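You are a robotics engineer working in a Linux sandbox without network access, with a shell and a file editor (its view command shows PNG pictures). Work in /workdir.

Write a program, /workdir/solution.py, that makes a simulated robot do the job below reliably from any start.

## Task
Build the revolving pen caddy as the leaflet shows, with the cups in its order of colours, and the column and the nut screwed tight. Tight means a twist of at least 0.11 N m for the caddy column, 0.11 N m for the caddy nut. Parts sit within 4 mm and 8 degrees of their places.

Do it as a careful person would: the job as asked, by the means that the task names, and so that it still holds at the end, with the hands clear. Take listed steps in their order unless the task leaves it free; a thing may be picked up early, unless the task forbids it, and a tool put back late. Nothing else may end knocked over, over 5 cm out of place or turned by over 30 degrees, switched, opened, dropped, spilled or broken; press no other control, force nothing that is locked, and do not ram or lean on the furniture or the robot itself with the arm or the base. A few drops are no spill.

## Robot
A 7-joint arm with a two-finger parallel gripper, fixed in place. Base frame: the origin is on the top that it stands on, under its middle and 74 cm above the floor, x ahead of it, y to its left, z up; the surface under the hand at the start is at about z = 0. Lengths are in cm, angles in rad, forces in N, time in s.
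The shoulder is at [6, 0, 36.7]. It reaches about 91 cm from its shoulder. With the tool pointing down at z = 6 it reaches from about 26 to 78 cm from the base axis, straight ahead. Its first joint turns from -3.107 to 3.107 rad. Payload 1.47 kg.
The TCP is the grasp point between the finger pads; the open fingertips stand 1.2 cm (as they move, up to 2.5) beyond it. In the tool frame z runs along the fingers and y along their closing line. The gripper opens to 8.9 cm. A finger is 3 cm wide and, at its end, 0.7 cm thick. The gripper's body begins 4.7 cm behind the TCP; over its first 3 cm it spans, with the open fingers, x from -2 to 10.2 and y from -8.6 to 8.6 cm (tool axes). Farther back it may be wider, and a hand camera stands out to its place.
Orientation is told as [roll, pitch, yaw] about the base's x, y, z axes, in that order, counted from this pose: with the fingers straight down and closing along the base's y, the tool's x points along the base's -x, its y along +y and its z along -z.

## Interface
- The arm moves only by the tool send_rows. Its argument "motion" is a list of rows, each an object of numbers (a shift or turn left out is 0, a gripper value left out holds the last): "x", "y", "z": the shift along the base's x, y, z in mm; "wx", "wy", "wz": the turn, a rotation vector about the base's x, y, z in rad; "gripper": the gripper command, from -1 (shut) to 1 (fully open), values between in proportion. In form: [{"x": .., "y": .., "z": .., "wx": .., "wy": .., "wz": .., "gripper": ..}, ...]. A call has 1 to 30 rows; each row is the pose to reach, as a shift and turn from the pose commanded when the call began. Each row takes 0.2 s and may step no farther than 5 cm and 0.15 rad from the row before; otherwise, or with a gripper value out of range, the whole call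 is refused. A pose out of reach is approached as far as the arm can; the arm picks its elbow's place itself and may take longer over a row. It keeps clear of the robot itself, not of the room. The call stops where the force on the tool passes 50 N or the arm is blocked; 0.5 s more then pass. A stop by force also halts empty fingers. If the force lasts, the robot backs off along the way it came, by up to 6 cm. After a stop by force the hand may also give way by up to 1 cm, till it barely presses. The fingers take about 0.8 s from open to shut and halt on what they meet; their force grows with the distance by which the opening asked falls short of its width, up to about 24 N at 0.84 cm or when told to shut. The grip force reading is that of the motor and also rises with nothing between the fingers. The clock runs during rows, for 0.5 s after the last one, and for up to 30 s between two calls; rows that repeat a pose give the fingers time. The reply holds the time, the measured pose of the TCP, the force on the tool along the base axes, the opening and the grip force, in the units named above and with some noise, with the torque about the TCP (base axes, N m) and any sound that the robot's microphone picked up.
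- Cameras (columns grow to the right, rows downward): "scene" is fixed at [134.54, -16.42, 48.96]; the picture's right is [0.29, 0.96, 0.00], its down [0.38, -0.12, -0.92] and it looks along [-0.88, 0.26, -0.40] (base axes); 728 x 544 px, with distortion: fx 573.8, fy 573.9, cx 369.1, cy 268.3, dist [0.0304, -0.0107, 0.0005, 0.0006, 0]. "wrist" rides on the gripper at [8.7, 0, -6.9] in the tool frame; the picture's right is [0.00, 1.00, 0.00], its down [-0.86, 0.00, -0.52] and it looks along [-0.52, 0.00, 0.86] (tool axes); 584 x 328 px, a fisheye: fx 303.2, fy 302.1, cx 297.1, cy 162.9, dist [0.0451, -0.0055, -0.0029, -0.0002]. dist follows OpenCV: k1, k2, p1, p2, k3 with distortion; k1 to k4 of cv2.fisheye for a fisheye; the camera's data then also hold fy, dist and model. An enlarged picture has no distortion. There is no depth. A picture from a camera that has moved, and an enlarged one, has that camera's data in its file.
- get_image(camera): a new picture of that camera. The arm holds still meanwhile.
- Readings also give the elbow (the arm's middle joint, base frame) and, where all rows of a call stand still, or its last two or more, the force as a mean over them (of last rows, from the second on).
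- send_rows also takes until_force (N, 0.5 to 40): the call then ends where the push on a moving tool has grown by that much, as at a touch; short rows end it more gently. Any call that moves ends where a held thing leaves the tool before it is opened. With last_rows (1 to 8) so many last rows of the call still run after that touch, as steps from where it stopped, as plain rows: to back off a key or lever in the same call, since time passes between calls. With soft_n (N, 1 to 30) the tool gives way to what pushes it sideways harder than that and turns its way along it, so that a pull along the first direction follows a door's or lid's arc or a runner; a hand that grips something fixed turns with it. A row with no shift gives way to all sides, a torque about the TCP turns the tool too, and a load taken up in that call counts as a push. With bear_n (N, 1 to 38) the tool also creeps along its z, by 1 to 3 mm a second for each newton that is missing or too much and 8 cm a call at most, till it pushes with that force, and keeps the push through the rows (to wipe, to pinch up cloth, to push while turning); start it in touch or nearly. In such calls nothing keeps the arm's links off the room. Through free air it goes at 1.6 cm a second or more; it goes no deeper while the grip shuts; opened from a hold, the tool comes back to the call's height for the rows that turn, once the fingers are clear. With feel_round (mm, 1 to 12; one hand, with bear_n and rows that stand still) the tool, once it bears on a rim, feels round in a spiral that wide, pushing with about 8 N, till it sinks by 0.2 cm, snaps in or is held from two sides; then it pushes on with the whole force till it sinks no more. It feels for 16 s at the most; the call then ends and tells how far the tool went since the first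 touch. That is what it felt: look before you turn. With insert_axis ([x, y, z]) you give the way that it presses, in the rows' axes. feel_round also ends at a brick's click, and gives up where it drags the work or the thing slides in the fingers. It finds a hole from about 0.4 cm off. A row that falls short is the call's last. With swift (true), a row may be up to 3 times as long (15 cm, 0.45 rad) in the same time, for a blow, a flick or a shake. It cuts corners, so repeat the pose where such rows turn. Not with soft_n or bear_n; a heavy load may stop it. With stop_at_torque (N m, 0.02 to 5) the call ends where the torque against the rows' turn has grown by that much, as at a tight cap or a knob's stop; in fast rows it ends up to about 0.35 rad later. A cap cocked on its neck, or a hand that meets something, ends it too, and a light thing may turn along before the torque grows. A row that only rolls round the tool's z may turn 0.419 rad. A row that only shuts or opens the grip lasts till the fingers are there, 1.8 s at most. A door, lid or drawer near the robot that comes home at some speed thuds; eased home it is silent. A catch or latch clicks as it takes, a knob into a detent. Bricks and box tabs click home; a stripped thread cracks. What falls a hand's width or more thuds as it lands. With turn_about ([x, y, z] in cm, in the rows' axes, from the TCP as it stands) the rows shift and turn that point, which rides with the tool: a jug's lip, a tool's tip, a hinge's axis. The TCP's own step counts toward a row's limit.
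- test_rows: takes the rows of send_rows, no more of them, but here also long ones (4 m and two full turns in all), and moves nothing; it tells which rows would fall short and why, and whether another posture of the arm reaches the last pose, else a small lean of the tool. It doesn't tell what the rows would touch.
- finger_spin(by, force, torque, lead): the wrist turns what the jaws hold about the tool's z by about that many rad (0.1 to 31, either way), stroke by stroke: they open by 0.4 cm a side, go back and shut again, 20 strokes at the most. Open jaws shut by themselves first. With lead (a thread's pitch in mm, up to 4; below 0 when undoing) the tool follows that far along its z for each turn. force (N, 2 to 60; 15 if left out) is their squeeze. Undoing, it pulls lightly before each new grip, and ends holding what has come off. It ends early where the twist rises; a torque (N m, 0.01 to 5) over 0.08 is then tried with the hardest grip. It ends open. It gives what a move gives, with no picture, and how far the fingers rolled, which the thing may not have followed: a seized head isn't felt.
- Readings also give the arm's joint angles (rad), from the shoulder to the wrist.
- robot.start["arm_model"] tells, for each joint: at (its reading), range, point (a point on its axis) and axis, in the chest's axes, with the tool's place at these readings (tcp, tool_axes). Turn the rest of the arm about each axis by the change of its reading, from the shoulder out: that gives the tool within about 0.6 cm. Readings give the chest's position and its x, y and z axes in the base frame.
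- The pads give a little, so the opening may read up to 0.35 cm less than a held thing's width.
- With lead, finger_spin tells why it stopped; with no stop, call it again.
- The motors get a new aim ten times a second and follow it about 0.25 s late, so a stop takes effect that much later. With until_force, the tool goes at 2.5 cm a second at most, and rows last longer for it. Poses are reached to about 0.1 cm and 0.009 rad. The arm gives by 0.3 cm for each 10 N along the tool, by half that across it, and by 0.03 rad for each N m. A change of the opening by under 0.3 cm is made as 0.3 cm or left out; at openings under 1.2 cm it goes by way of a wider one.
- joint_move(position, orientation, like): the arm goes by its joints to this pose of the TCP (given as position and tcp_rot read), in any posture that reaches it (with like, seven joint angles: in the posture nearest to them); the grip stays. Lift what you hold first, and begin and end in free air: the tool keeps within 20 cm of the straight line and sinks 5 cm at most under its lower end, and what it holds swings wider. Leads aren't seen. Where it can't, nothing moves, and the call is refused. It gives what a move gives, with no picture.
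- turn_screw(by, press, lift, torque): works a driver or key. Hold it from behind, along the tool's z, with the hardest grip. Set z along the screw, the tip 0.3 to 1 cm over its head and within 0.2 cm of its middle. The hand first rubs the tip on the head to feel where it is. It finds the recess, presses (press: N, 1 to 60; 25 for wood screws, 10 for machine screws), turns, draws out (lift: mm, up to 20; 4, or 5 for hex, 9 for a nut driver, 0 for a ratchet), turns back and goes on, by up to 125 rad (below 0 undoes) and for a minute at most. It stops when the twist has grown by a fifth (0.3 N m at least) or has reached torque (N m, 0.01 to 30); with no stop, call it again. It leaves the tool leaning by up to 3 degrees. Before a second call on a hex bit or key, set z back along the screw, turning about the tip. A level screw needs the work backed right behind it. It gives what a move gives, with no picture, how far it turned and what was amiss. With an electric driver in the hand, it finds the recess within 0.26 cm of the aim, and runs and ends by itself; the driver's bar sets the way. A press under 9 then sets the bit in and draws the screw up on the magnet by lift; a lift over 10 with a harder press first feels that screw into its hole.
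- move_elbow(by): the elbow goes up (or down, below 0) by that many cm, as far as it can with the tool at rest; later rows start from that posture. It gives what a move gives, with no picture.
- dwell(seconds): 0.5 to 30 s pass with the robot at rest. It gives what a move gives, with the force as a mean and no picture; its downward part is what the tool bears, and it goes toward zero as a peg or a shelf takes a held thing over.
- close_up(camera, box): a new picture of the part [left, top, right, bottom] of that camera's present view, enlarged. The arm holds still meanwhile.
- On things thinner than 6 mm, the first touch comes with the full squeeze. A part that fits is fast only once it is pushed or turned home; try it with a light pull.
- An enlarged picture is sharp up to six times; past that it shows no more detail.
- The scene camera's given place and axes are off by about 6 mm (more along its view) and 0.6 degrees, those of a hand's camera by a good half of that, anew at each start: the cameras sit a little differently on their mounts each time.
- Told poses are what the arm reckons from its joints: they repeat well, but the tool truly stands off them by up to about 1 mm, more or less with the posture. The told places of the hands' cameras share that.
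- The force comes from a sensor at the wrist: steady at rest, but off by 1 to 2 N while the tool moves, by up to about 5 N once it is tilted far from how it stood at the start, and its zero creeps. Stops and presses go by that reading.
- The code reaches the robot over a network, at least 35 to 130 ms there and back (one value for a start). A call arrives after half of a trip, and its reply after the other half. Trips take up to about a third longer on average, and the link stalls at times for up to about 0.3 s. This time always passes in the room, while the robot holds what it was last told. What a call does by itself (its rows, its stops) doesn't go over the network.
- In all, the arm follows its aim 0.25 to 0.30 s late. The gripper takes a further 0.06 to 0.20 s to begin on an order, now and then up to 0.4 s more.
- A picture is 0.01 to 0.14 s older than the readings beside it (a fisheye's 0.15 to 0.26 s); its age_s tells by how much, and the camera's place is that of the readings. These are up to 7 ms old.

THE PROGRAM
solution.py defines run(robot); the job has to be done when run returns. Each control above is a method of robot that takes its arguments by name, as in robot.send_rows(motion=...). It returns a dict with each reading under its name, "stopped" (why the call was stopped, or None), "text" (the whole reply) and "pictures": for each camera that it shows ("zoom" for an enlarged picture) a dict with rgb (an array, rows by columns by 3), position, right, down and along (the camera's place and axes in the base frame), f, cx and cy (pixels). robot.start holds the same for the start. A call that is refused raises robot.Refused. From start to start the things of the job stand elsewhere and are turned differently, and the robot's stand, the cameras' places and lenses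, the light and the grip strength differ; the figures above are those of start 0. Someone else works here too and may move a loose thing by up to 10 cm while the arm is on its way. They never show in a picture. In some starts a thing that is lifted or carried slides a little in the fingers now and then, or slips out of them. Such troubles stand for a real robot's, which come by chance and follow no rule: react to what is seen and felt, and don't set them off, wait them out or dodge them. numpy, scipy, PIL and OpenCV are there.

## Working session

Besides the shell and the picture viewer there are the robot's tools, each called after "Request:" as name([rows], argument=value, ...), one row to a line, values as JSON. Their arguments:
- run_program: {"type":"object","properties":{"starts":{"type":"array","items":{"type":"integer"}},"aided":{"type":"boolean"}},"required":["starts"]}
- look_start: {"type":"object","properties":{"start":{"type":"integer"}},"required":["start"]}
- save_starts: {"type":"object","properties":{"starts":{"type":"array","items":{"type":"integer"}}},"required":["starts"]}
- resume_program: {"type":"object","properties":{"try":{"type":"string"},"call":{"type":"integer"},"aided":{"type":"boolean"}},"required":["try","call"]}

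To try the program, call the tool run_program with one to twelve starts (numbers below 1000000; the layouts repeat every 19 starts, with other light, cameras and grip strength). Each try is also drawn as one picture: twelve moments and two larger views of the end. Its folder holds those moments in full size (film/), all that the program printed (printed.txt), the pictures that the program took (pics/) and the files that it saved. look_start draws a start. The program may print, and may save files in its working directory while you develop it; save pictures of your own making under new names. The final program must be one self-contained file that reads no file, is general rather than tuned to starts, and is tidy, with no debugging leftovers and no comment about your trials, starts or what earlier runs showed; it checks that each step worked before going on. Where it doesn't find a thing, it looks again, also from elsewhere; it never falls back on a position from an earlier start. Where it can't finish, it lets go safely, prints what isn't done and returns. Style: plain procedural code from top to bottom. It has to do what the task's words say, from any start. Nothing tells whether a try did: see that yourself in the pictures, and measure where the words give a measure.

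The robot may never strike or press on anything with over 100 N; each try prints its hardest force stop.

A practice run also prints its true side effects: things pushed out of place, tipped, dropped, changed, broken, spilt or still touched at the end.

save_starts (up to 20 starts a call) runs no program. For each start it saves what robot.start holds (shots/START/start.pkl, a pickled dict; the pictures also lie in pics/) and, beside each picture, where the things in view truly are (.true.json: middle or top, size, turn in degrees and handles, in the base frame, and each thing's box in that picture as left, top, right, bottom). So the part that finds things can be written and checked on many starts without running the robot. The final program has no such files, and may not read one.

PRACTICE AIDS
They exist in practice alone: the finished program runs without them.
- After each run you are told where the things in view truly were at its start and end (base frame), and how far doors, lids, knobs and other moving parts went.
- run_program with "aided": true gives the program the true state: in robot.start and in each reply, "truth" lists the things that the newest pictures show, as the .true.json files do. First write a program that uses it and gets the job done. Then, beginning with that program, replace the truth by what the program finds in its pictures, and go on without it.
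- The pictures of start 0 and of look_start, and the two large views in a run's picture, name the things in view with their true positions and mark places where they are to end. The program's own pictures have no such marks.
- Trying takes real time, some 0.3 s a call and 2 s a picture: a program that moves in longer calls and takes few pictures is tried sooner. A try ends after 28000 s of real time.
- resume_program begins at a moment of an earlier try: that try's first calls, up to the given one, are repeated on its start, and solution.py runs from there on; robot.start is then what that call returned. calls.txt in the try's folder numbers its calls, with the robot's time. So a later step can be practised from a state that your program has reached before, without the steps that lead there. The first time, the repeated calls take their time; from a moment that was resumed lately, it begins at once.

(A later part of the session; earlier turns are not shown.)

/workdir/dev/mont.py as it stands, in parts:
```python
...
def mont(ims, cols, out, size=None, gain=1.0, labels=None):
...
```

View /workdir/dev/a.png

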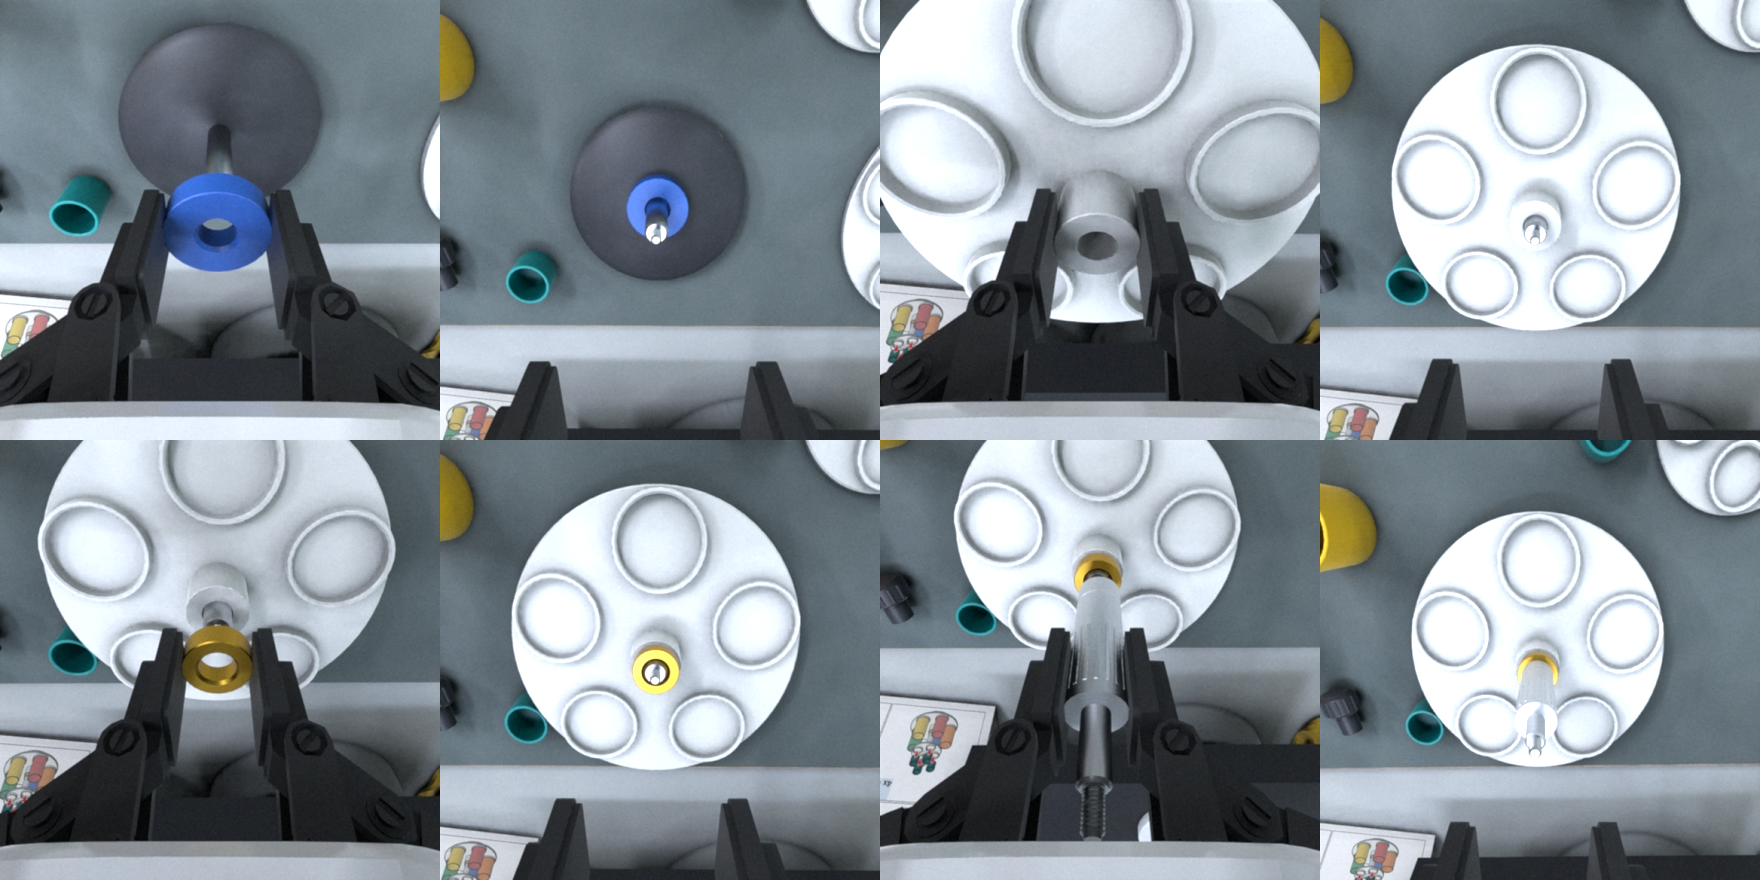

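```bash
cd /workdir
tail -3 runs/008_start3/calls.txt; ls runs/008_start3/pics runs/008_start3/film; python3 -c "
import cv2
i=cv2.imread('runs/008_start3/film.png');print(i.shape);h=i.shape[0];cv2.imwrite('dev/a.png',i[int(h*.35):])"
```

```text
14 21.4 s joint_move
15 21.5 s get_image
16 24.7 s joint_move
runs/008_start3/film:
00_0s.png
01_0s.png
02_10s.png
03_10s.png
04_16s.png
05_16s.png
06_19s.png
07_19s.png
08_25s.png
09_25s.png
10_25s.png
11_25s.png

runs/008_start3/pics:
000_scene.json
000_scene.png
000_wrist.json
000_wrist.png
005_wrist.json
005_wrist.png
007_wrist.json
007_wrist.png
009_wrist.json
009_wrist.png
012_wrist.json
012_wrist.png
014_wrist.json
014_wrist.png
015_scene.json
015_scene.png
017_wrist.json
017_wrist.png
(1000, 1280, 3)
```

View /workdir/dev/a.png

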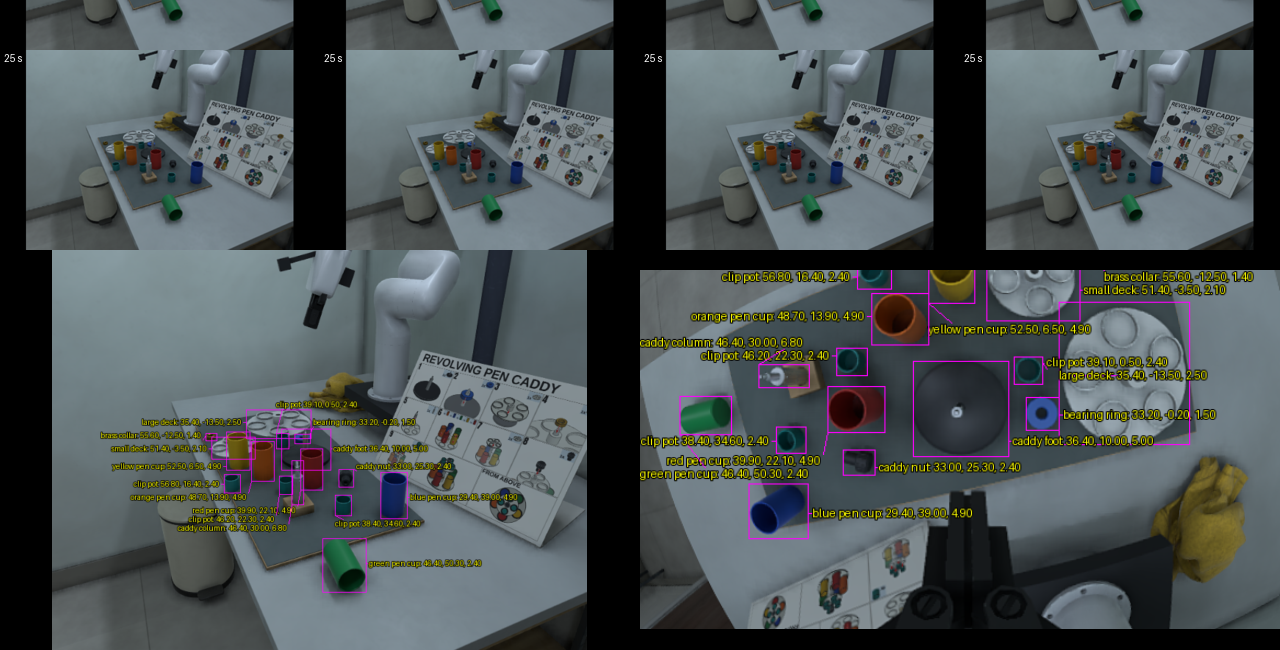

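```bash
cd /workdir && ls -la . src dev runs shots | head -120
```

```text
.:
total 52
drwxr-xr-x  8 agent agent  4096 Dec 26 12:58 .
drwxr-xr-x 22 root  root   4096 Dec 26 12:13 ..
drwxr-xr-x  2 agent agent  4096 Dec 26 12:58 dev
drwxr-xr-x  2 agent agent  4096 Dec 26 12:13 pics
drwxr-xr-x 23 agent agent  4096 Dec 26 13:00 runs
drwxr-xr-x 21 agent agent  4096 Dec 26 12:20 shots
-rw-r--r--  1 agent agent 14148 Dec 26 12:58 solution.py
drwxr-xr-x  2 agent agent  4096 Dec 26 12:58 src
drwxr-xr-x  3 agent agent  4096 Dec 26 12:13 start0

dev:
total 13080
drwxr-xr-x 2 agent agent    4096 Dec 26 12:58 .
drwxr-xr-x 8 agent agent    4096 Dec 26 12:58 ..
-rw-r--r-- 1 agent agent  914252 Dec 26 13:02 a.png
-rw-r--r-- 1 agent agent 2079734 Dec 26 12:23 b.png
-rw-r--r-- 1 agent agent    1045 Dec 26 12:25 e1.py
-rw-r--r-- 1 agent agent    1689 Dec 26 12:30 e2.py
-rw-r--r-- 1 agent agent    2129 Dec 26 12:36 e3.py
-rw-r--r-- 1 agent agent    1539 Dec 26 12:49 e4.py
-rw-r--r-- 1 agent agent    1546 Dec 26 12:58 e5.py
-rw-r--r-- 1 agent agent    2224 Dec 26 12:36 kin0.py
-rw-r--r-- 1 agent agent    1935 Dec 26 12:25 lib0.py
-rw-r--r-- 1 agent agent 2130559 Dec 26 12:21 m0.png
-rw-r--r-- 1 agent agent 2172252 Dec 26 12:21 m1.png
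-rw-r--r-- 1 agent agent 2314243 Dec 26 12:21 m2.png
-rw-r--r-- 1 agent agent 2099858 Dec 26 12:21 m3.png
-rw-r--r-- 1 agent agent 1620829 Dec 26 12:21 m4.png
-rw-r--r-- 1 agent agent     589 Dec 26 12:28 mont.py
-rw-r--r-- 1 agent agent    1532 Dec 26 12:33 t1.py

runs:
total 92
drwxr-xr-x 23 agent agent 4096 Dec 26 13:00 .
drwxr-xr-x  8 agent agent 4096 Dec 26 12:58 ..
drwxr-xr-x  3 agent agent 4096 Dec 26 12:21 002_start1
drwxr-xr-x  4 agent agent 4096 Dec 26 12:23 003_start13
drwxr-xr-x  4 agent agent 4096 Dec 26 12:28 004_start8
drwxr-xr-x  4 agent agent 4096 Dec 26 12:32 005_start1
drwxr-xr-x  4 agent agent 4096 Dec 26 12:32 005_start13
drwxr-xr-x  4 agent agent 4096 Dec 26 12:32 005_start18
drwxr-xr-x  4 agent agent 4096 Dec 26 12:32 005_start3
drwxr-xr-x  4 agent agent 4096 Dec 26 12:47 006_start1
drwxr-xr-x  4 agent agent 4096 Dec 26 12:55 007_start17
drwxr-xr-x  4 agent agent 4096 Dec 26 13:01 008_start0
drwxr-xr-x  4 agent agent 4096 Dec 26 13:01 008_start10
drwxr-xr-x  4 agent agent 4096 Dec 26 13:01 008_start11
drwxr-xr-x  4 agent agent 4096 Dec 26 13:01 008_start13
drwxr-xr-x  4 agent agent 4096 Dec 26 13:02 008_start17
drwxr-xr-x  4 agent agent 4096 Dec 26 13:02 008_start18
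drwxr-xr-x  4 agent agent 4096 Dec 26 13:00 008_start3
drwxr-xr-x  4 agent agent 4096 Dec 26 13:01 008_start4
drwxr-xr-x  4 agent agent 4096 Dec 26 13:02 008_start5
drwxr-xr-x  4 agent agent 4096 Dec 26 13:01 008_start6
drwxr-xr-x  4 agent agent 4096 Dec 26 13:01 008_start7
drwxr-xr-x  4 agent agent 4096 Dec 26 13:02 008_start9

shots:
total 84
drwxr-xr-x 21 agent agent 4096 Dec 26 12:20 .
drwxr-xr-x  8 agent agent 4096 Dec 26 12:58 ..
drwxr-xr-x  3 agent agent 4096 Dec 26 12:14 0
drwxr-xr-x  3 agent agent 4096 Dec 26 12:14 1
drwxr-xr-x  3 agent agent 4096 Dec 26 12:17 10
drwxr-xr-x  3 agent agent 4096 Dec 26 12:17 11
drwxr-xr-x  3 agent agent 4096 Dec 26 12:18 12
drwxr-xr-x  3 agent agent 4096 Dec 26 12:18 13
drwxr-xr-x  3 agent agent 4096 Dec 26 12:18 14
drwxr-xr-x  3 agent agent 4096 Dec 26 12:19 15
drwxr-xr-x  3 agent agent 4096 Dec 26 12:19 16
drwxr-xr-x  3 agent agent 4096 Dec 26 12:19 17
drwxr-xr-x  3 agent agent 4096 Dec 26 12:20 18
drwxr-xr-x  3 agent agent 4096 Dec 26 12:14 2
drwxr-xr-x  3 agent agent 4096 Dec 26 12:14 3
drwxr-xr-x  3 agent agent 4096 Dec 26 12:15 4
drwxr-xr-x  3 agent agent 4096 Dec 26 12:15 5
drwxr-xr-x  3 agent agent 4096 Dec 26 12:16 6
drwxr-xr-x  3 agent agent 4096 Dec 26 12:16 7
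drwxr-xr-x  3 agent agent 4096 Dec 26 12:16 8
drwxr-xr-x  3 agent agent 4096 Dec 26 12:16 9

src:
total 24
drwxr-xr-x 2 agent agent  4096 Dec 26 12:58 .
drwxr-xr-x 8 agent agent  4096 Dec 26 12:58 ..
-rw-r--r-- 1 agent agent   967 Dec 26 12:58 a_head.py
-rw-r--r-- 1 agent agent 11635 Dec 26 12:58 b_arm.py
```

```bash
cd /workdir && cat src/a_head.py src/b_arm.py
```

```text
"""Builds the revolving pen caddy.

The hand camera maps the kit.  Each part is then measured, gripped, measured again in the
fingers, lowered into its place under a force guard and checked in a last picture.  A part that
lies on its side, or stands where the large deck has to go, is first stood up on a free spot.
Lengths are in cm.  A part's pose is the middle "p" of its underside and its axis "a".
"""
import itertools

import cv2
import numpy as np
from scipy.optimize import least_squares
from scipy.spatial.transform import Rotation

UP = np.array([0.0, 0.0, 1.0])
TOOL_DOWN = np.diag([-1.0, 1.0, -1.0])
CAMERA_AT = np.array([8.7, 0.0, -6.9])
CAMERA_AXES = np.array([[0.0, 1.0, 0.0], [-0.8556, 0.0, -0.5176], [-0.5176, 0.0, 0.8556]])
FULL_OPENING = 8.9
BOARD_HALF = np.array([34.0, 16.5])
BOARD_TOP = 0.9

# What is known at the moment: the robot, its last readings and the map of the table.
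S = {}


class Trouble(Exception):
    """A step did not work."""


# ---------------------------------------------------------------- geometry

def unit(v):
    return v / np.maximum(np.linalg.norm(v, axis=-1, keepdims=True), 1e-9)


def turn(axis, angle):
    """Rotation matrices about one axis, one for each angle."""
    k = np.cross(np.eye(3), axis)
    angle = np.asarray(angle, float)[..., None, None]
    return np.eye(3) + np.sin(angle) * k + (1 - np.cos(angle)) * (k @ k)


def angle_between(a, b):
    return np.degrees(np.arccos(np.clip(np.sum(unit(a) * unit(b), -1), -1, 1)))


def frame(axis):
    """The smallest rotation that takes the vertical to this axis."""
    swing = np.cross(UP, axis)
    if np.linalg.norm(swing) < 1e-6:
        return np.eye(3) if axis[2] > 0 else TOOL_DOWN
    return turn(unit(swing), np.radians(angle_between(UP, axis)))


def circle(count):
    angle = np.arange(count) * 2 * np.pi / count
    return np.c_[np.cos(angle), np.sin(angle), np.zeros(count)]


# ---------------------------------------------------------------- kinematics

def load_arm(start):
    model, chest = start["arm_model"], np.array(start["chest position"])
    S["zero"], S["range"] = np.array(model["at"]), np.array(model["range"])
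    S["pivots"], S["axes"] = np.array(model["point"]) + chest, unit(np.array(model["axis"]))
    S["tcp"] = np.array(model["tcp"]) + chest
    S["tool"] = Rotation.from_matrix(np.array(model["tool_axes"]).T).as_matrix()


def forward(q):
    """The tool's place and axes, and each joint's pivot and axis, for rows of joint angles."""
    q = np.atleast_2d(q)
    R, shift = np.tile(np.eye(3), (len(q), 1, 1)), np.zeros((len(q), 3))
    pivots, axes = [], []
    for i in range(7):
        pivots.append(R @ S["pivots"][i] + shift)
        axes.append(R @ S["axes"][i])
        R = R @ turn(S["axes"][i], q[:, i] - S["zero"][i])
        shift = pivots[-1] - R @ S["pivots"][i]
    return R @ S["tcp"] + shift, R @ S["tool"], np.stack(pivots, 1), np.stack(axes, 1)


def postures(p, R, q=None):
    """Joint angles with the elbow on top for these poses, and which of them are usable."""
    p, R = np.atleast_2d(p), R.reshape(-1, 3, 3)
    if q is None:
        wrist = p - 24.7 * R[:, :, 2] - S["pivots"][0]
        q = np.tile([0.0, 0.0, 0.0, 1.9, 0.0, 1.2, 0.0], (len(p), 1))
        q[:, 0] = np.arctan2(wrist[:, 1], wrist[:, 0])
        now = forward(q)[1]
        q[:, 6] = np.arctan2(np.sum(R[:, :, 0] * now[:, :, 1], 1), np.sum(R[:, :, 0] * now[:, :, 0], 1))
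    q = np.array(q)
    for _ in range(30):
        at, now, pivots, axes = forward(q)
        miss = np.c_[p - at, 25 * Rotation.from_matrix(R @ now.transpose(0, 2, 1)).as_rotvec()]
        if np.abs(miss).max() < 0.02:
            break
        Jt = np.concatenate([np.cross(axes, at[:, None] - pivots), 25 * axes], 2)
        Jt[:, 2] = 0
        step = (Jt @ np.linalg.solve(Jt.transpose(0, 2, 1) @ Jt + 3 * np.eye(6), miss[..., None]))[..., 0]
        q += step / np.maximum(1, np.abs(step).max(1) / 0.4)[:, None]
        q[:, 3] = np.clip(q[:, 3], 0.55, 3.2)
    q[:, 6] = (q[:, 6] + np.pi) % (2 * np.pi) - np.pi
    usable = np.all((q > S["range"][:, 0] + 0.07) & (q < S["range"][:, 1] - 0.07), 1)
    usable &= (np.abs(miss).max(1) < 0.1) & (q[:, 3] > 0.68) & (np.abs(q[:, 4]) < 2.0)
    return q, usable & (np.abs(q[:, 5]) > 0.22) & (np.abs(q[:, 0]) < 2.3)


# ---------------------------------------------------------------- room to move

def fingertip(opening):
    """How far the fingertips stand beyond the TCP."""
    return 5.5 * np.sqrt(1 - ((opening / 2 - 0.95) / 5.5) ** 2) - 3.04


def hand_balls(opening):
    """The hand as rows of x, y, z, radius and the gap to keep, in the tool frame."""
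    half, tip = opening / 2, fingertip(opening)
    elbow = np.array([np.interp(opening, [0, 4, 8.9], v) for v in ([4.5, 6.3, 8.0], [-4.6, -5.2, -7.2])])
    side = [(x, half + 0.35, tip - z, 0.35, 0.12)
            for x in (-1.15, -0.38, 0.38, 1.15) for z in (0.35, 1.1, 1.9, 2.8, 3.65)]
    side += [(x, half + 0.95, tip - z, 0.42, 0.2) for x in (-0.4, 0.4) for z in (1.25, 2.1, 3.0, 3.9)]
    side += [(x, half + 1.05, tip - 4.7, 0.75, 0.3) for x in (-0.8, 0.8)]
    side += [(0, half + 2.4, tip - 6.0, 1.0, 0.3), (0, *elbow, 1.0, 0.4),
             (0, (elbow[0] + 5) / 2, elbow[1] - 1, 1.0, 0.4)]
    side += [(x, y, -5.9, 1.2, 0.4) for x in (-1.1, 1.1) for y in (0.8, 2.4, 3.9)]
    side += [(x, y, -8.5, 2.0, 0.5) for x in (-0.8, 0.8) for y in (1.1, 3.2)]
    side += [(x, 2.2, -12.0, 3.0, 0.5) for x in (-0.5, 0.5)]
    side += [(-4.4, 0.7, z, 1.45, 0.4) for z in (-8.8, -10.8)] + [(0, 4.4, -16.6, 1.3, 0.5)]
    middle = [(0, 0, -16.0, 4.4, 0.6), (0, 0, -20.0, 4.6, 0.8), (0, 0, -24.5, 5.0, 0.8),
              (9.4, 0, -8.8, 2.2, 0.5), (7.0, 0, -10.3, 1.0, 0.5), (5.0, 0, -11.8, 1.0, 0.5)]
    return np.vstack([side, np.array(side) * [1, -1, 1, 1, 1], middle])


def part_balls(part):
    """Points on the outline of a part, in the form of hand_balls."""
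    points = [mid + radius * circle(int(8 + 3 * radius)) + height * UP
              for mid, radius, low, high in KIT[part["kind"]]["solids"] if not np.any(mid)
              for height in np.linspace(low, high, 2 + int((high - low) / 2.5))]
    points = part["p"] + np.vstack(points) @ frame(part["a"]).T
    return np.c_[points, np.zeros(len(points)), np.full(len(points), 0.1)]


def cylinders_of(parts):
    """Rows of middle, axis, radius and half length of the solids that these parts are made of."""
    rows = [np.r_[part["p"] + axes_of(part) @ (mid + (low + high) / 2 * UP), part["a"], radius, (high - low) / 2]
            for part in parts for mid, radius, low, high in KIT[part["kind"]]["solids"]]
    return np.array(rows).reshape(-1, 8)


def axes_of(part):
    return frame(part["a"]) @ turn(UP, part.get("spin", 0.0))


def cylinder_distance(points, cylinder):
    offset = points - cylinder[:3]
    along = offset @ cylinder[3:6]
    out = np.sqrt(np.maximum(np.sum(offset * offset, -1) - along ** 2, 0)) - cylinder[6]
    along = np.abs(along) - cylinder[7]
    return np.hypot(np.maximum(out, 0), np.maximum(along, 0)) + np.minimum(np.maximum(out, along), 0)


def box_distance(points, box):
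    middle, axes, half = box
    out = np.abs((points - middle) @ axes) - half
    return np.linalg.norm(np.maximum(out, 0), axis=-1) + np.minimum(out.max(-1), 0)


def room_distance(points, cylinders, near):
    """Distance from points to the table, the boxes of the map and the cylinders; exact up to near."""
    distance = points[..., 2].copy()
    flat = points.reshape(-1, 3)
    low, high = flat.min(0), flat.max(0)
    for box in S["boxes"].values():
        if np.linalg.norm(box[0] - np.clip(box[0], low, high)) < np.linalg.norm(box[2]) + near:
            distance = np.minimum(distance, box_distance(points, box))
    for cylinder in cylinders:
        if np.linalg.norm(cylinder[:3] - np.clip(cylinder[:3], low, high)) < np.hypot(*cylinder[6:]) + near:
            distance = np.minimum(distance, cylinder_distance(points, cylinder))
    return distance


def hand_room(p, R, balls, cylinders):
    """The free room round each ball at each pose, beyond the gap that it has to keep."""
    points = p[:, None] + balls[:, :3] @ R.transpose(0, 2, 1)
    own = np.vstack([cylinders, S["posts"]])
    return room_distance(points, own, 9.0) - balls[:, 3] - balls[:, 4]


def arm_room(q, cylinders):
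    """The free room round the forearm and the wrist in each posture."""
    pivots = forward(q)[2]
    share = np.array([0.0, 0.35, 0.7, 1.0])[:, None]
    points = pivots[:, None, 3] * (1 - share) + pivots[:, None, 4] * share
    return (room_distance(points, cylinders, 12.0) - [8.0, 7.0, 7.0, 8.0]).min(1)


def carried_balls(opening):
    held = S["held"]
    return np.vstack([hand_balls(opening)] + ([part_balls(held)] if held else []))


# ---------------------------------------------------------------- moving

def note(reply):
    """Keeps the readings of a reply."""
    S["p"], S["q"] = np.array(reply["position"], float), np.array(reply["joint angles"], float)
    S["R"] = Rotation.from_euler("xyz", reply["tcp_rot"]).as_matrix() @ TOOL_DOWN
    S["opening"] = reply["grip_width"]
    S["force"] = np.array(reply.get("mean force", reply["contact_force"]), float)
    return reply


def row(shift, spin=(0, 0, 0)):
    return dict(zip(("x", "y", "z", "wx", "wy", "wz"), map(float, np.r_[10 * np.array(shift), spin])))


def set_opening(opening):
    return note(S["robot"].send_rows(motion=[{"gripper": float(np.clip(2 * opening / FULL_OPENING - 1, -1, 1))}]))


def slide(p, R=None, step=3.0, **guards):
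    """Moves the tool along a straight line; returns why it was stopped, or None."""
    R = S["R"] if R is None else R
    shift, spin = p - S["p"], Rotation.from_matrix(R @ S["R"].T).as_rotvec()
    count = int(np.clip(np.ceil(max(np.linalg.norm(shift) / step, np.linalg.norm(spin) / 0.12)), 1, 30))
    rows = [row(shift * i / count, spin * i / count) for i in range(1, count + 1)]
    return note(S["robot"].send_rows(motion=rows, **guards))["stopped"]


def way_is_clear(start, end, balls, cylinders, gap):
    """Whether the joints can go straight from one posture to the other."""
    count = int(np.abs((end - start) * [3, 3, 2, 2, 1.5, 1.5, 0.6]).max() / 0.07) + 3
    share = np.linspace(0, 1, count)
    q = start + (end - start) * share[:, None]
    p, R = forward(q)[:2]
    room = np.minimum(hand_room(p, R, balls, cylinders).min(1), arm_room(q, cylinders))
    gone = np.r_[0, np.cumsum(np.linalg.norm(np.diff(p, axis=0), axis=1))]
    need = np.minimum(gap, np.minimum(room[0] + 0.1 * gone, room[-1] + 0.1 * (gone[-1] - gone)) - 0.3)
    return bool(np.all(room >= need))


def raised(q, share):
    """A posture on the way from this one to a high one with the tool down."""
    return q + share * (np.array([q[0], -0.2, 0.0, 1.75, 0.0, 1.59, q[6]]) - q)


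def joint_move(q, pose=None):
    p, R = pose or [v[0] for v in forward(q)[:2]]
    angles = Rotation.from_matrix(R @ TOOL_DOWN).as_euler("xyz")
    reply = note(S["robot"].joint_move(position=p.tolist(), orientation=angles.tolist(), like=q.tolist()))
    if reply["stopped"]:
        raise Trouble("stopped on the way: " + reply["stopped"])


def travel(p, R, q):
    """Goes to a pose in free air, by the lowest way that is clear of everything on the map."""
    shares = (0.0, 0.15, 0.3, 0.5, 0.75, 1.0)
    balls, cylinders = carried_balls(S["opening"]), cylinders_of(S["parts"])
    refusals = 0
    for first, last in sorted(itertools.product(shares, shares), key=lambda s: sum(s) + 0.1 * np.count_nonzero(s)):
        way = [S["q"]] + [raised(S["q"], first)] * (first > 0) + [raised(q, last)] * (last > 0) + [q]
        legs = list(zip(way, way[1:]))
        if not all(way_is_clear(a, b, balls, cylinders, 2.0) for a, b in legs):
            continue
        stops = [a + (b - a) * share for a, b in legs
                 for share in np.linspace(0, 1, 2 + int(abs(b[0] - a[0]) / 1.2))[1:]]
        try:
            for stop in stops[:-1]:
                joint_move(stop)
            joint_move(q, (p, R))
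            return
        except S["robot"].Refused:
            refusals += 1
            if refusals > 3:
                break
    raise Trouble("no clear way for the arm")


def begin(robot):
    S.clear()
    S.update(robot=robot, parts=[], held=None, mount=np.zeros(6))
    S["boxes"] = {"stand": (np.array([0.0, 3.5, 8.2]), np.eye(3), np.array([14.0, 17.5, 1.8]))}
    S["posts"] = np.array([[6, 0, 27, 0, 0, 1, 6.8, 17], [0, 0, 3.3, 0, 0, 1, 13, 3.3],
                           [-10, 17.5, 60, 0, 0, 1, 3.5, 50]], float)
    load_arm(robot.start)
    note(robot.start)
```

```bash
cd /workdir && cat dev/e5.py dev/mont.py; echo ----; cat dev/e4.py; echo ----; cat dev/lib0.py; echo; head -60 /tmp/all.txt
```

```text
import pickle
KIT = {}
def run(robot):
    begin(robot); log = []
    def shot(tag):
        r = robot.get_image(camera='wrist'); log.append((tag, r['pictures']['wrist'], r['truth']))
    slide(np.r_[S['p'][:2], 42.]); set_opening(0.0)
    T = {}
    for az in np.radians([80, 40, 0, -40, -80]):
        R = turn(UP, az) @ turn(np.array([1., 0, 0]), -0.45) @ turn(UP, np.pi / 2) @ TOOL_DOWN
        p = S['pivots'][0] * [1, 1, 0] + turn(UP, az) @ [44, 0, 56] - R @ CAMERA_AT
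        q, ok = postures(p, R)
        travel(p, R, q[0]); shot('sweep')
        for t in log[-1][2]: T[t['name']] = t
    log.append(('scene', robot.get_image(camera='scene')['pictures']['scene'], []))
    col = T['caddy column']; u = turn(UP, np.radians(col['yaw']))
    mid = np.array(col['centre']) * [1, 1, 0] - u @ [20, -5, 0]
    for s, t in ((-22, -4), (0, 4), (22, -4), (12, 16), (24, 16)):
        c = mid + u @ [s, t, 44]
        best = None
        for yaw in np.arange(12) * np.pi / 6:
            R = turn(UP, yaw) @ turn(np.array([0, 1., 0]), 0.4) @ TOOL_DOWN
            for pull in np.arange(0, 30, 3.):
                p = c - R @ CAMERA_AT - pull * unit(c * [1, 1, 0] - [6, 0, 0]) * np.sign(np.hypot(c[0] - 6, c[1]) - 45)
                q, ok = postures(p, R)
                if ok[0]: break
            cost = pull + abs(q[0, 6] - S['q'][6]) + 20 * abs(R[:, 1] @ u[:, 1]) + 100 * (not ok[0])
            if best is None or cost < best[0]: best = (cost, p, R, q[0])
        travel(*best[1:]); shot('board')
    pickle.dump(log, open('log.pkl', 'wb'))
import cv2, numpy as np
def mont(ims, cols, out, size=None, gain=1.0, labels=None):
    if size: ims=[cv2.resize(i,size,interpolation=cv2.INTER_AREA) for i in ims]
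    h=max(i.shape[0] for i in ims); w=max(i.shape[1] for i in ims)
    rows=(len(ims)+cols-1)//cols
    M=np.zeros((rows*h,cols*w,3),np.uint8)
    for k,i in enumerate(ims):
        i=np.clip(i.astype(float)*gain,0,255).astype(np.uint8).copy()
        if labels: cv2.putText(i,str(labels[k]),(3,14),0,.5,(255,255,0),1)
        M[k//cols*h:k//cols*h+i.shape[0],k%cols*w:k%cols*w+i.shape[1]]=i
    cv2.imwrite(out,M[...,::-1])
----
import re
def run(robot):
    S['robot'] = robot; note(robot.start); load_arm(robot.start)
    out = []
    def at(az, r, z): return np.array([6 + r * np.cos(az), r * np.sin(az), z])
    def ori(az, spin, tilt): return Rot.from_rotvec(tilt * np.array([-np.sin(az), np.cos(az), 0])).as_matrix() @ down(az + np.pi - spin)
    def row(p, R): return dict(zip(('x','y','z','wx','wy','wz'), map(float, np.r_[(p - S['p']) * 10, Rot.from_matrix(R @ S['R'].T).as_rotvec()])))
    for az in (0, -1.5, .5):
        for spin in (0, .8, 1.57, -1.57, 2.7):
            if az != 0 and spin in (.8, -1.57): continue
            jm(at(az, 36, 32), ori(az, spin, 0))
            for z in (3.5, 9, 13, 21):
                line = []
                for tilt in (0, 15, 30, 45):
                    R = ori(az, spin, np.radians(tilt))
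                    t = robot.test_rows(motion=[row(at(az, 32, z), R), row(at(az, 8, z), R)])['text']
                    out.append((az, spin, z, tilt, t))
                    m = re.search(r'row (\d): (.*?); short by ([\d.]+) cm and ([\d.]+)', t)
                    line.append('%s:%.1f(%s)' % (m[1], 8 + float(m[3]), m[2][:22]) if m else t[:30])
                print(az, spin, z, line)
    jm(at(0, 60, 25), ori(0, 0, 0))
    for z in (2.5, 4.5):
        for tilt in (0, -10, -20, -30, -40, -50):
            R = ori(0, 0, np.radians(tilt))
            print(z, tilt, robot.test_rows(motion=[row(at(0, 65, z), R), row(at(0, 90, z), R)])['text'][:120])
    pickle.dump(out, open('reach.pkl', 'wb'))
    print('\n' * 40)
----
import numpy as np, cv2, pickle
from scipy.spatial.transform import Rotation as Rot
R0 = np.diag([-1., 1., -1.])
S = {}
def rot_of(rpy): return Rot.from_euler('xyz', rpy).as_matrix() @ R0
def rpy_of(R): return Rot.from_matrix(R @ R0).as_euler('xyz')
def note(r):
    S['r'] = r; S['p'] = np.array(r['position'], float); S['R'] = rot_of(r['tcp_rot'])
    return r
def down(yaw, tilt=0.):
    return Rot.from_euler('z', yaw).as_matrix() @ Rot.from_euler('y', -tilt).as_matrix() @ R0
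def move(p=None, R=None, grip=None, step=4., hold=1, **kw):
    robot = S['robot']
    p = S['p'] if p is None else np.array(p, float); R = S['R'] if R is None else R
    while True:
        d = p - S['p']; w = Rot.from_matrix(R @ S['R'].T).as_rotvec()
        n = int(max(1, np.ceil(np.linalg.norm(d) / step), np.ceil(np.linalg.norm(w) / .14)))
        m = min(n, 30 - hold)
        rows = [dict(zip(('x','y','z','wx','wy','wz'), map(float, np.r_[d * 10, w] * min(i, m) / n))) for i in range(1, m + 1 + hold)]
        if grip is not None:
            for r in rows: r['gripper'] = float(np.clip(grip / 4.45 - 1, -1, 1))
        r = note(robot.send_rows(motion=rows, **kw))
        if m == n or r['stopped']: return r
def keep(name, r):
    S.setdefault('log', {})[name] = {k: v for k, v in r.items()}
def dump(): pickle.dump(S['log'], open('log.pkl', 'wb'))
def truth(name): return [t for t in S['robot'].start['truth'] if t['name'] == name]
def zoom_at(P, half=50):
    c = S['p'] + S['R'] @ np.array([8.7, 0, -6.9])
    A = S['R'] @ np.array([[0, 1, 0], [-.8556, 0, -.5176], [-.5176, 0, .8556]]).T
    v = (np.array(P) - c) @ A
    r = np.hypot(v[0], v[1]); th = np.arctan2(r, v[2]); th *= 1 + .0451 * th * th
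    u = np.array([297.1, 162.9]) + 303 * th * v[:2] / r
    b = [int(max(0, u[0] - half * 1.78)), int(max(0, u[1] - half)), int(min(584, u[0] + half * 1.78)), int(min(328, u[1] + half))]
    return S['robot'].close_up(camera='wrist', box=b)

== 0 [35.3, 39.17, 29.2] [134.54 -16.42  48.96] 573.8 (544, 728, 3) 303.2
   bearing ring [49.8, 1.1, 1.5] [4.2, 4.2, 1.2] 2.0  
   blue pen cup [79.0, 20.5, 4.9] [4.8, 4.8, 8.0] 0.0  
   brass collar [25.8, 0.1, 1.4] [2.8, 2.8, 1.0] -91.0  
   caddy column [70.0, 3.5, 6.8] [2.2, 2.2, 10.9] 0.0  
   caddy nut [57.8, 3.5, 2.4] [3.0, 3.0, 3.7] -131.0 TILT 90 
   clip pot [40.5, 10.0, 2.4] [3.2, 3.2, 3.0] -87.0  
   clip pot [62.5, 14.3, 2.4] [3.2, 3.2, 3.0] 128.0  
   clip pot [64.2, -9.6, 1.9] [3.2, 3.2, 3.0] 150.0 TILT 21 
   clip pot [65.3, 2.5, 2.4] [3.2, 3.2, 3.0] 139.0  
   green pen cup [82.7, -3.7, 4.9] [4.8, 4.8, 8.0] 72.0  
   large deck [26.5, 14.5, 2.5] [19.0, 19.0, 3.2] 0.0  
   orange pen cup [79.8, 4.4, 4.9] [4.8, 4.8, 8.0] -138.0  
   red pen cup [70.6, 17.0, 4.9] [4.8, 4.8, 8.0] -125.0  
   small deck [36.5, -1.5, 2.1] [11.6, 11.6, 2.4] 0.0  
   yellow pen cup [52.9, -5.8, 4.9] [4.8, 4.8, 8.0] -32.0  
   yellow school t-shirt [17.0, 40.4, 3.2] None None  {'top_z': 10.8, 'lies_open': 0.2, 'neck': [14.2, 31.4, 0.2]}
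== 1 [28.48, 24.59, 27.8] [87.78 95.06 53.02] 561.2 (544, 728, 3) 303.2
   bearing ring [52.1, -14.4, 1.5] [4.2, 4.2, 1.2] -99.0  
   blue pen cup [24.5, 39.0, 4.9] [4.8, 4.8, 8.0] 90.0  
   brass collar [52.5, -22.8, 1.4] [2.8, 2.8, 1.0] 37.0  
   caddy column [41.5, 30.0, 6.8] [2.2, 2.2, 10.9] 90.0  
   caddy foot [31.5, 10.0, 5.0] [12.4, 12.4, 8.2] 90.0  
   caddy nut [26.8, 26.6, 2.4] [3.0, 3.0, 3.7] 159.0 TILT 90 
   clip pot [25.8, 19.7, 2.4] [3.2, 3.2, 3.0] 111.0  
   clip pot [31.8, 46.2, 1.5] [3.2, 3.2, 3.0] -109.0  
   clip pot [45.4, 5.5, 2.4] [3.2, 3.2, 3.0] 8.0  
   clip pot [51.4, 33.9, 2.4] [3.2, 3.2, 3.0] -98.0  
   green pen cup [43.9, 50.0, 2.4] [4.8, 4.8, 8.0] -2.0 TILT 90 
   large deck [30.5, -13.5, 2.5] [19.0, 19.0, 3.2] 90.0  
   orange pen cup [34.7, 31.9, 4.9] [4.8, 4.8, 8.0] 147.0  
   red pen cup [33.0, 39.0, 4.9] [4.8, 4.8, 8.0] 90.0  
   small deck [46.5, -3.5, 2.1] [11.6, 11.6, 2.4] 90.0  
   yellow pen cup [40.4, 23.9, 4.9] [4.8, 4.8, 8.0] -89.0  
== 2 [45.4, -8.67, 27.95] [104.37 -42.52  54.68] 692.6 (544, 728, 3) 303.2
   bearing ring [38.7, -14.5, 1.5]  98.0  
   blue pen cup [19.5, 39.0, 4.9]  90.0  
   brass collar [48.8, -23.9, 1.0]  -86.0 TILT 24 
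   caddy column [36.5, 30.0, 6.8]  90.0  
   caddy kit board [31.5, 10.0, 1.5]  90.0  
   caddy nut [21.9, 23.9, 2.4]  124.0 TILT 90 
   clip pot [29.9, 22.2, 2.4]  108.0  
   clip pot [38.7, 23.7, 2.4]  -121.0  
   clip pot [42.8, 32.6, 2.4]  150.0  
   clip pot [49.5, 21.7, 1.9]  -95.0 TILT 23 
   green pen cup [27.8, 39.3, 4.9]  169.0  
   large deck [25.5, -13.5, 2.5]  90.0  
   orange pen cup [26.8, 30.9, 4.9]  -173.0  
   red pen cup [43.9, 39.3, 4.9]  -63.0  
   small deck [41.5, -3.5, 2.1]  90.0  
   yellow pen cup [17.3, 31.4, 4.9]  16.0  
== 3 [33.95, 37.26, 25.08] [ 72.76 100.54  52.14] 601.2 (544, 728, 3) 303.2
   bearing ring [33.2, -0.2, 1.5]  -105.0  
   blue pen cup [29.4, 39.0, 4.9]  90.0  
   brass collar [55.6, -12.5, 1.4]  139.0  
   caddy column [46.4, 30.0, 6.8]  90.0  
   caddy nut [33.0, 25.3, 2.4]  65.0 TILT 90 
   clip pot [38.4, 34.6, 2.4]  50.0  
   clip pot [39.1, 0.5, 2.4]  -91.0  
   clip pot [46.2, 22.3, 2.4]  0.0  
```

View /workdir/start0/pics/000_scene.png

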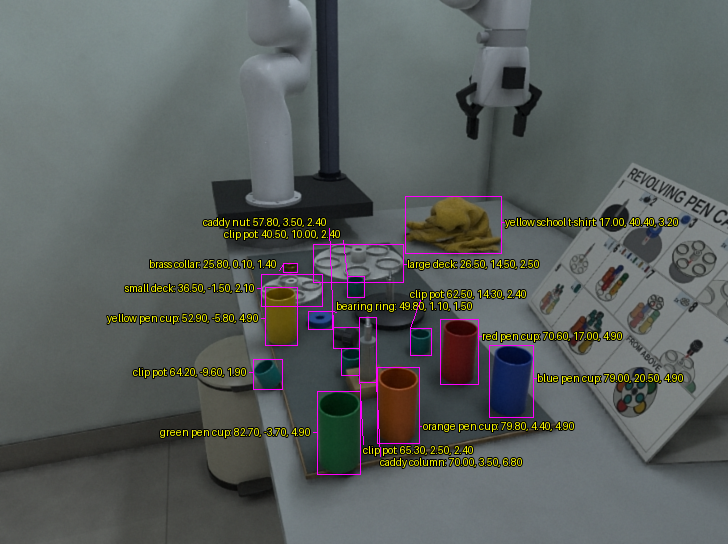

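```bash
cd /workdir && cat > dev/v1.py <<'E'
import pickle,sys
sys.path.insert(0,'dev')
from mont import mont
ims=[];lab=[]
for s in sys.argv[1:]:
    L=pickle.load(open(f'runs/008_start{s}/log.pkl','rb'))
    for t,p,tr in L:
        if t!='scene': ims.append(p['rgb']);lab.append(f'{s} {t}')
mont(ims,3,'dev/a.png',labels=lab)
print({k:v for k,v in L[0][1].items() if k!='rgb'})
E
python dev/v1.py 13
```

```text
{'position': array([13.67, 43.34, 56.01]), 'right': array([-1.691e-01, -9.856e-01, -2.000e-04]), 'down': array([-0.9812,  0.1683,  0.0945]), 'along': array([-0.0931,  0.0162, -0.9955]), 'f': 303.2, 'cx': 297.1, 'cy': 162.9, 'fy': 302.1, 'dist': array([ 0.0451, -0.0055, -0.0029, -0.0002]), 'model': 'fisheye', 'age_s': 0.193}
```

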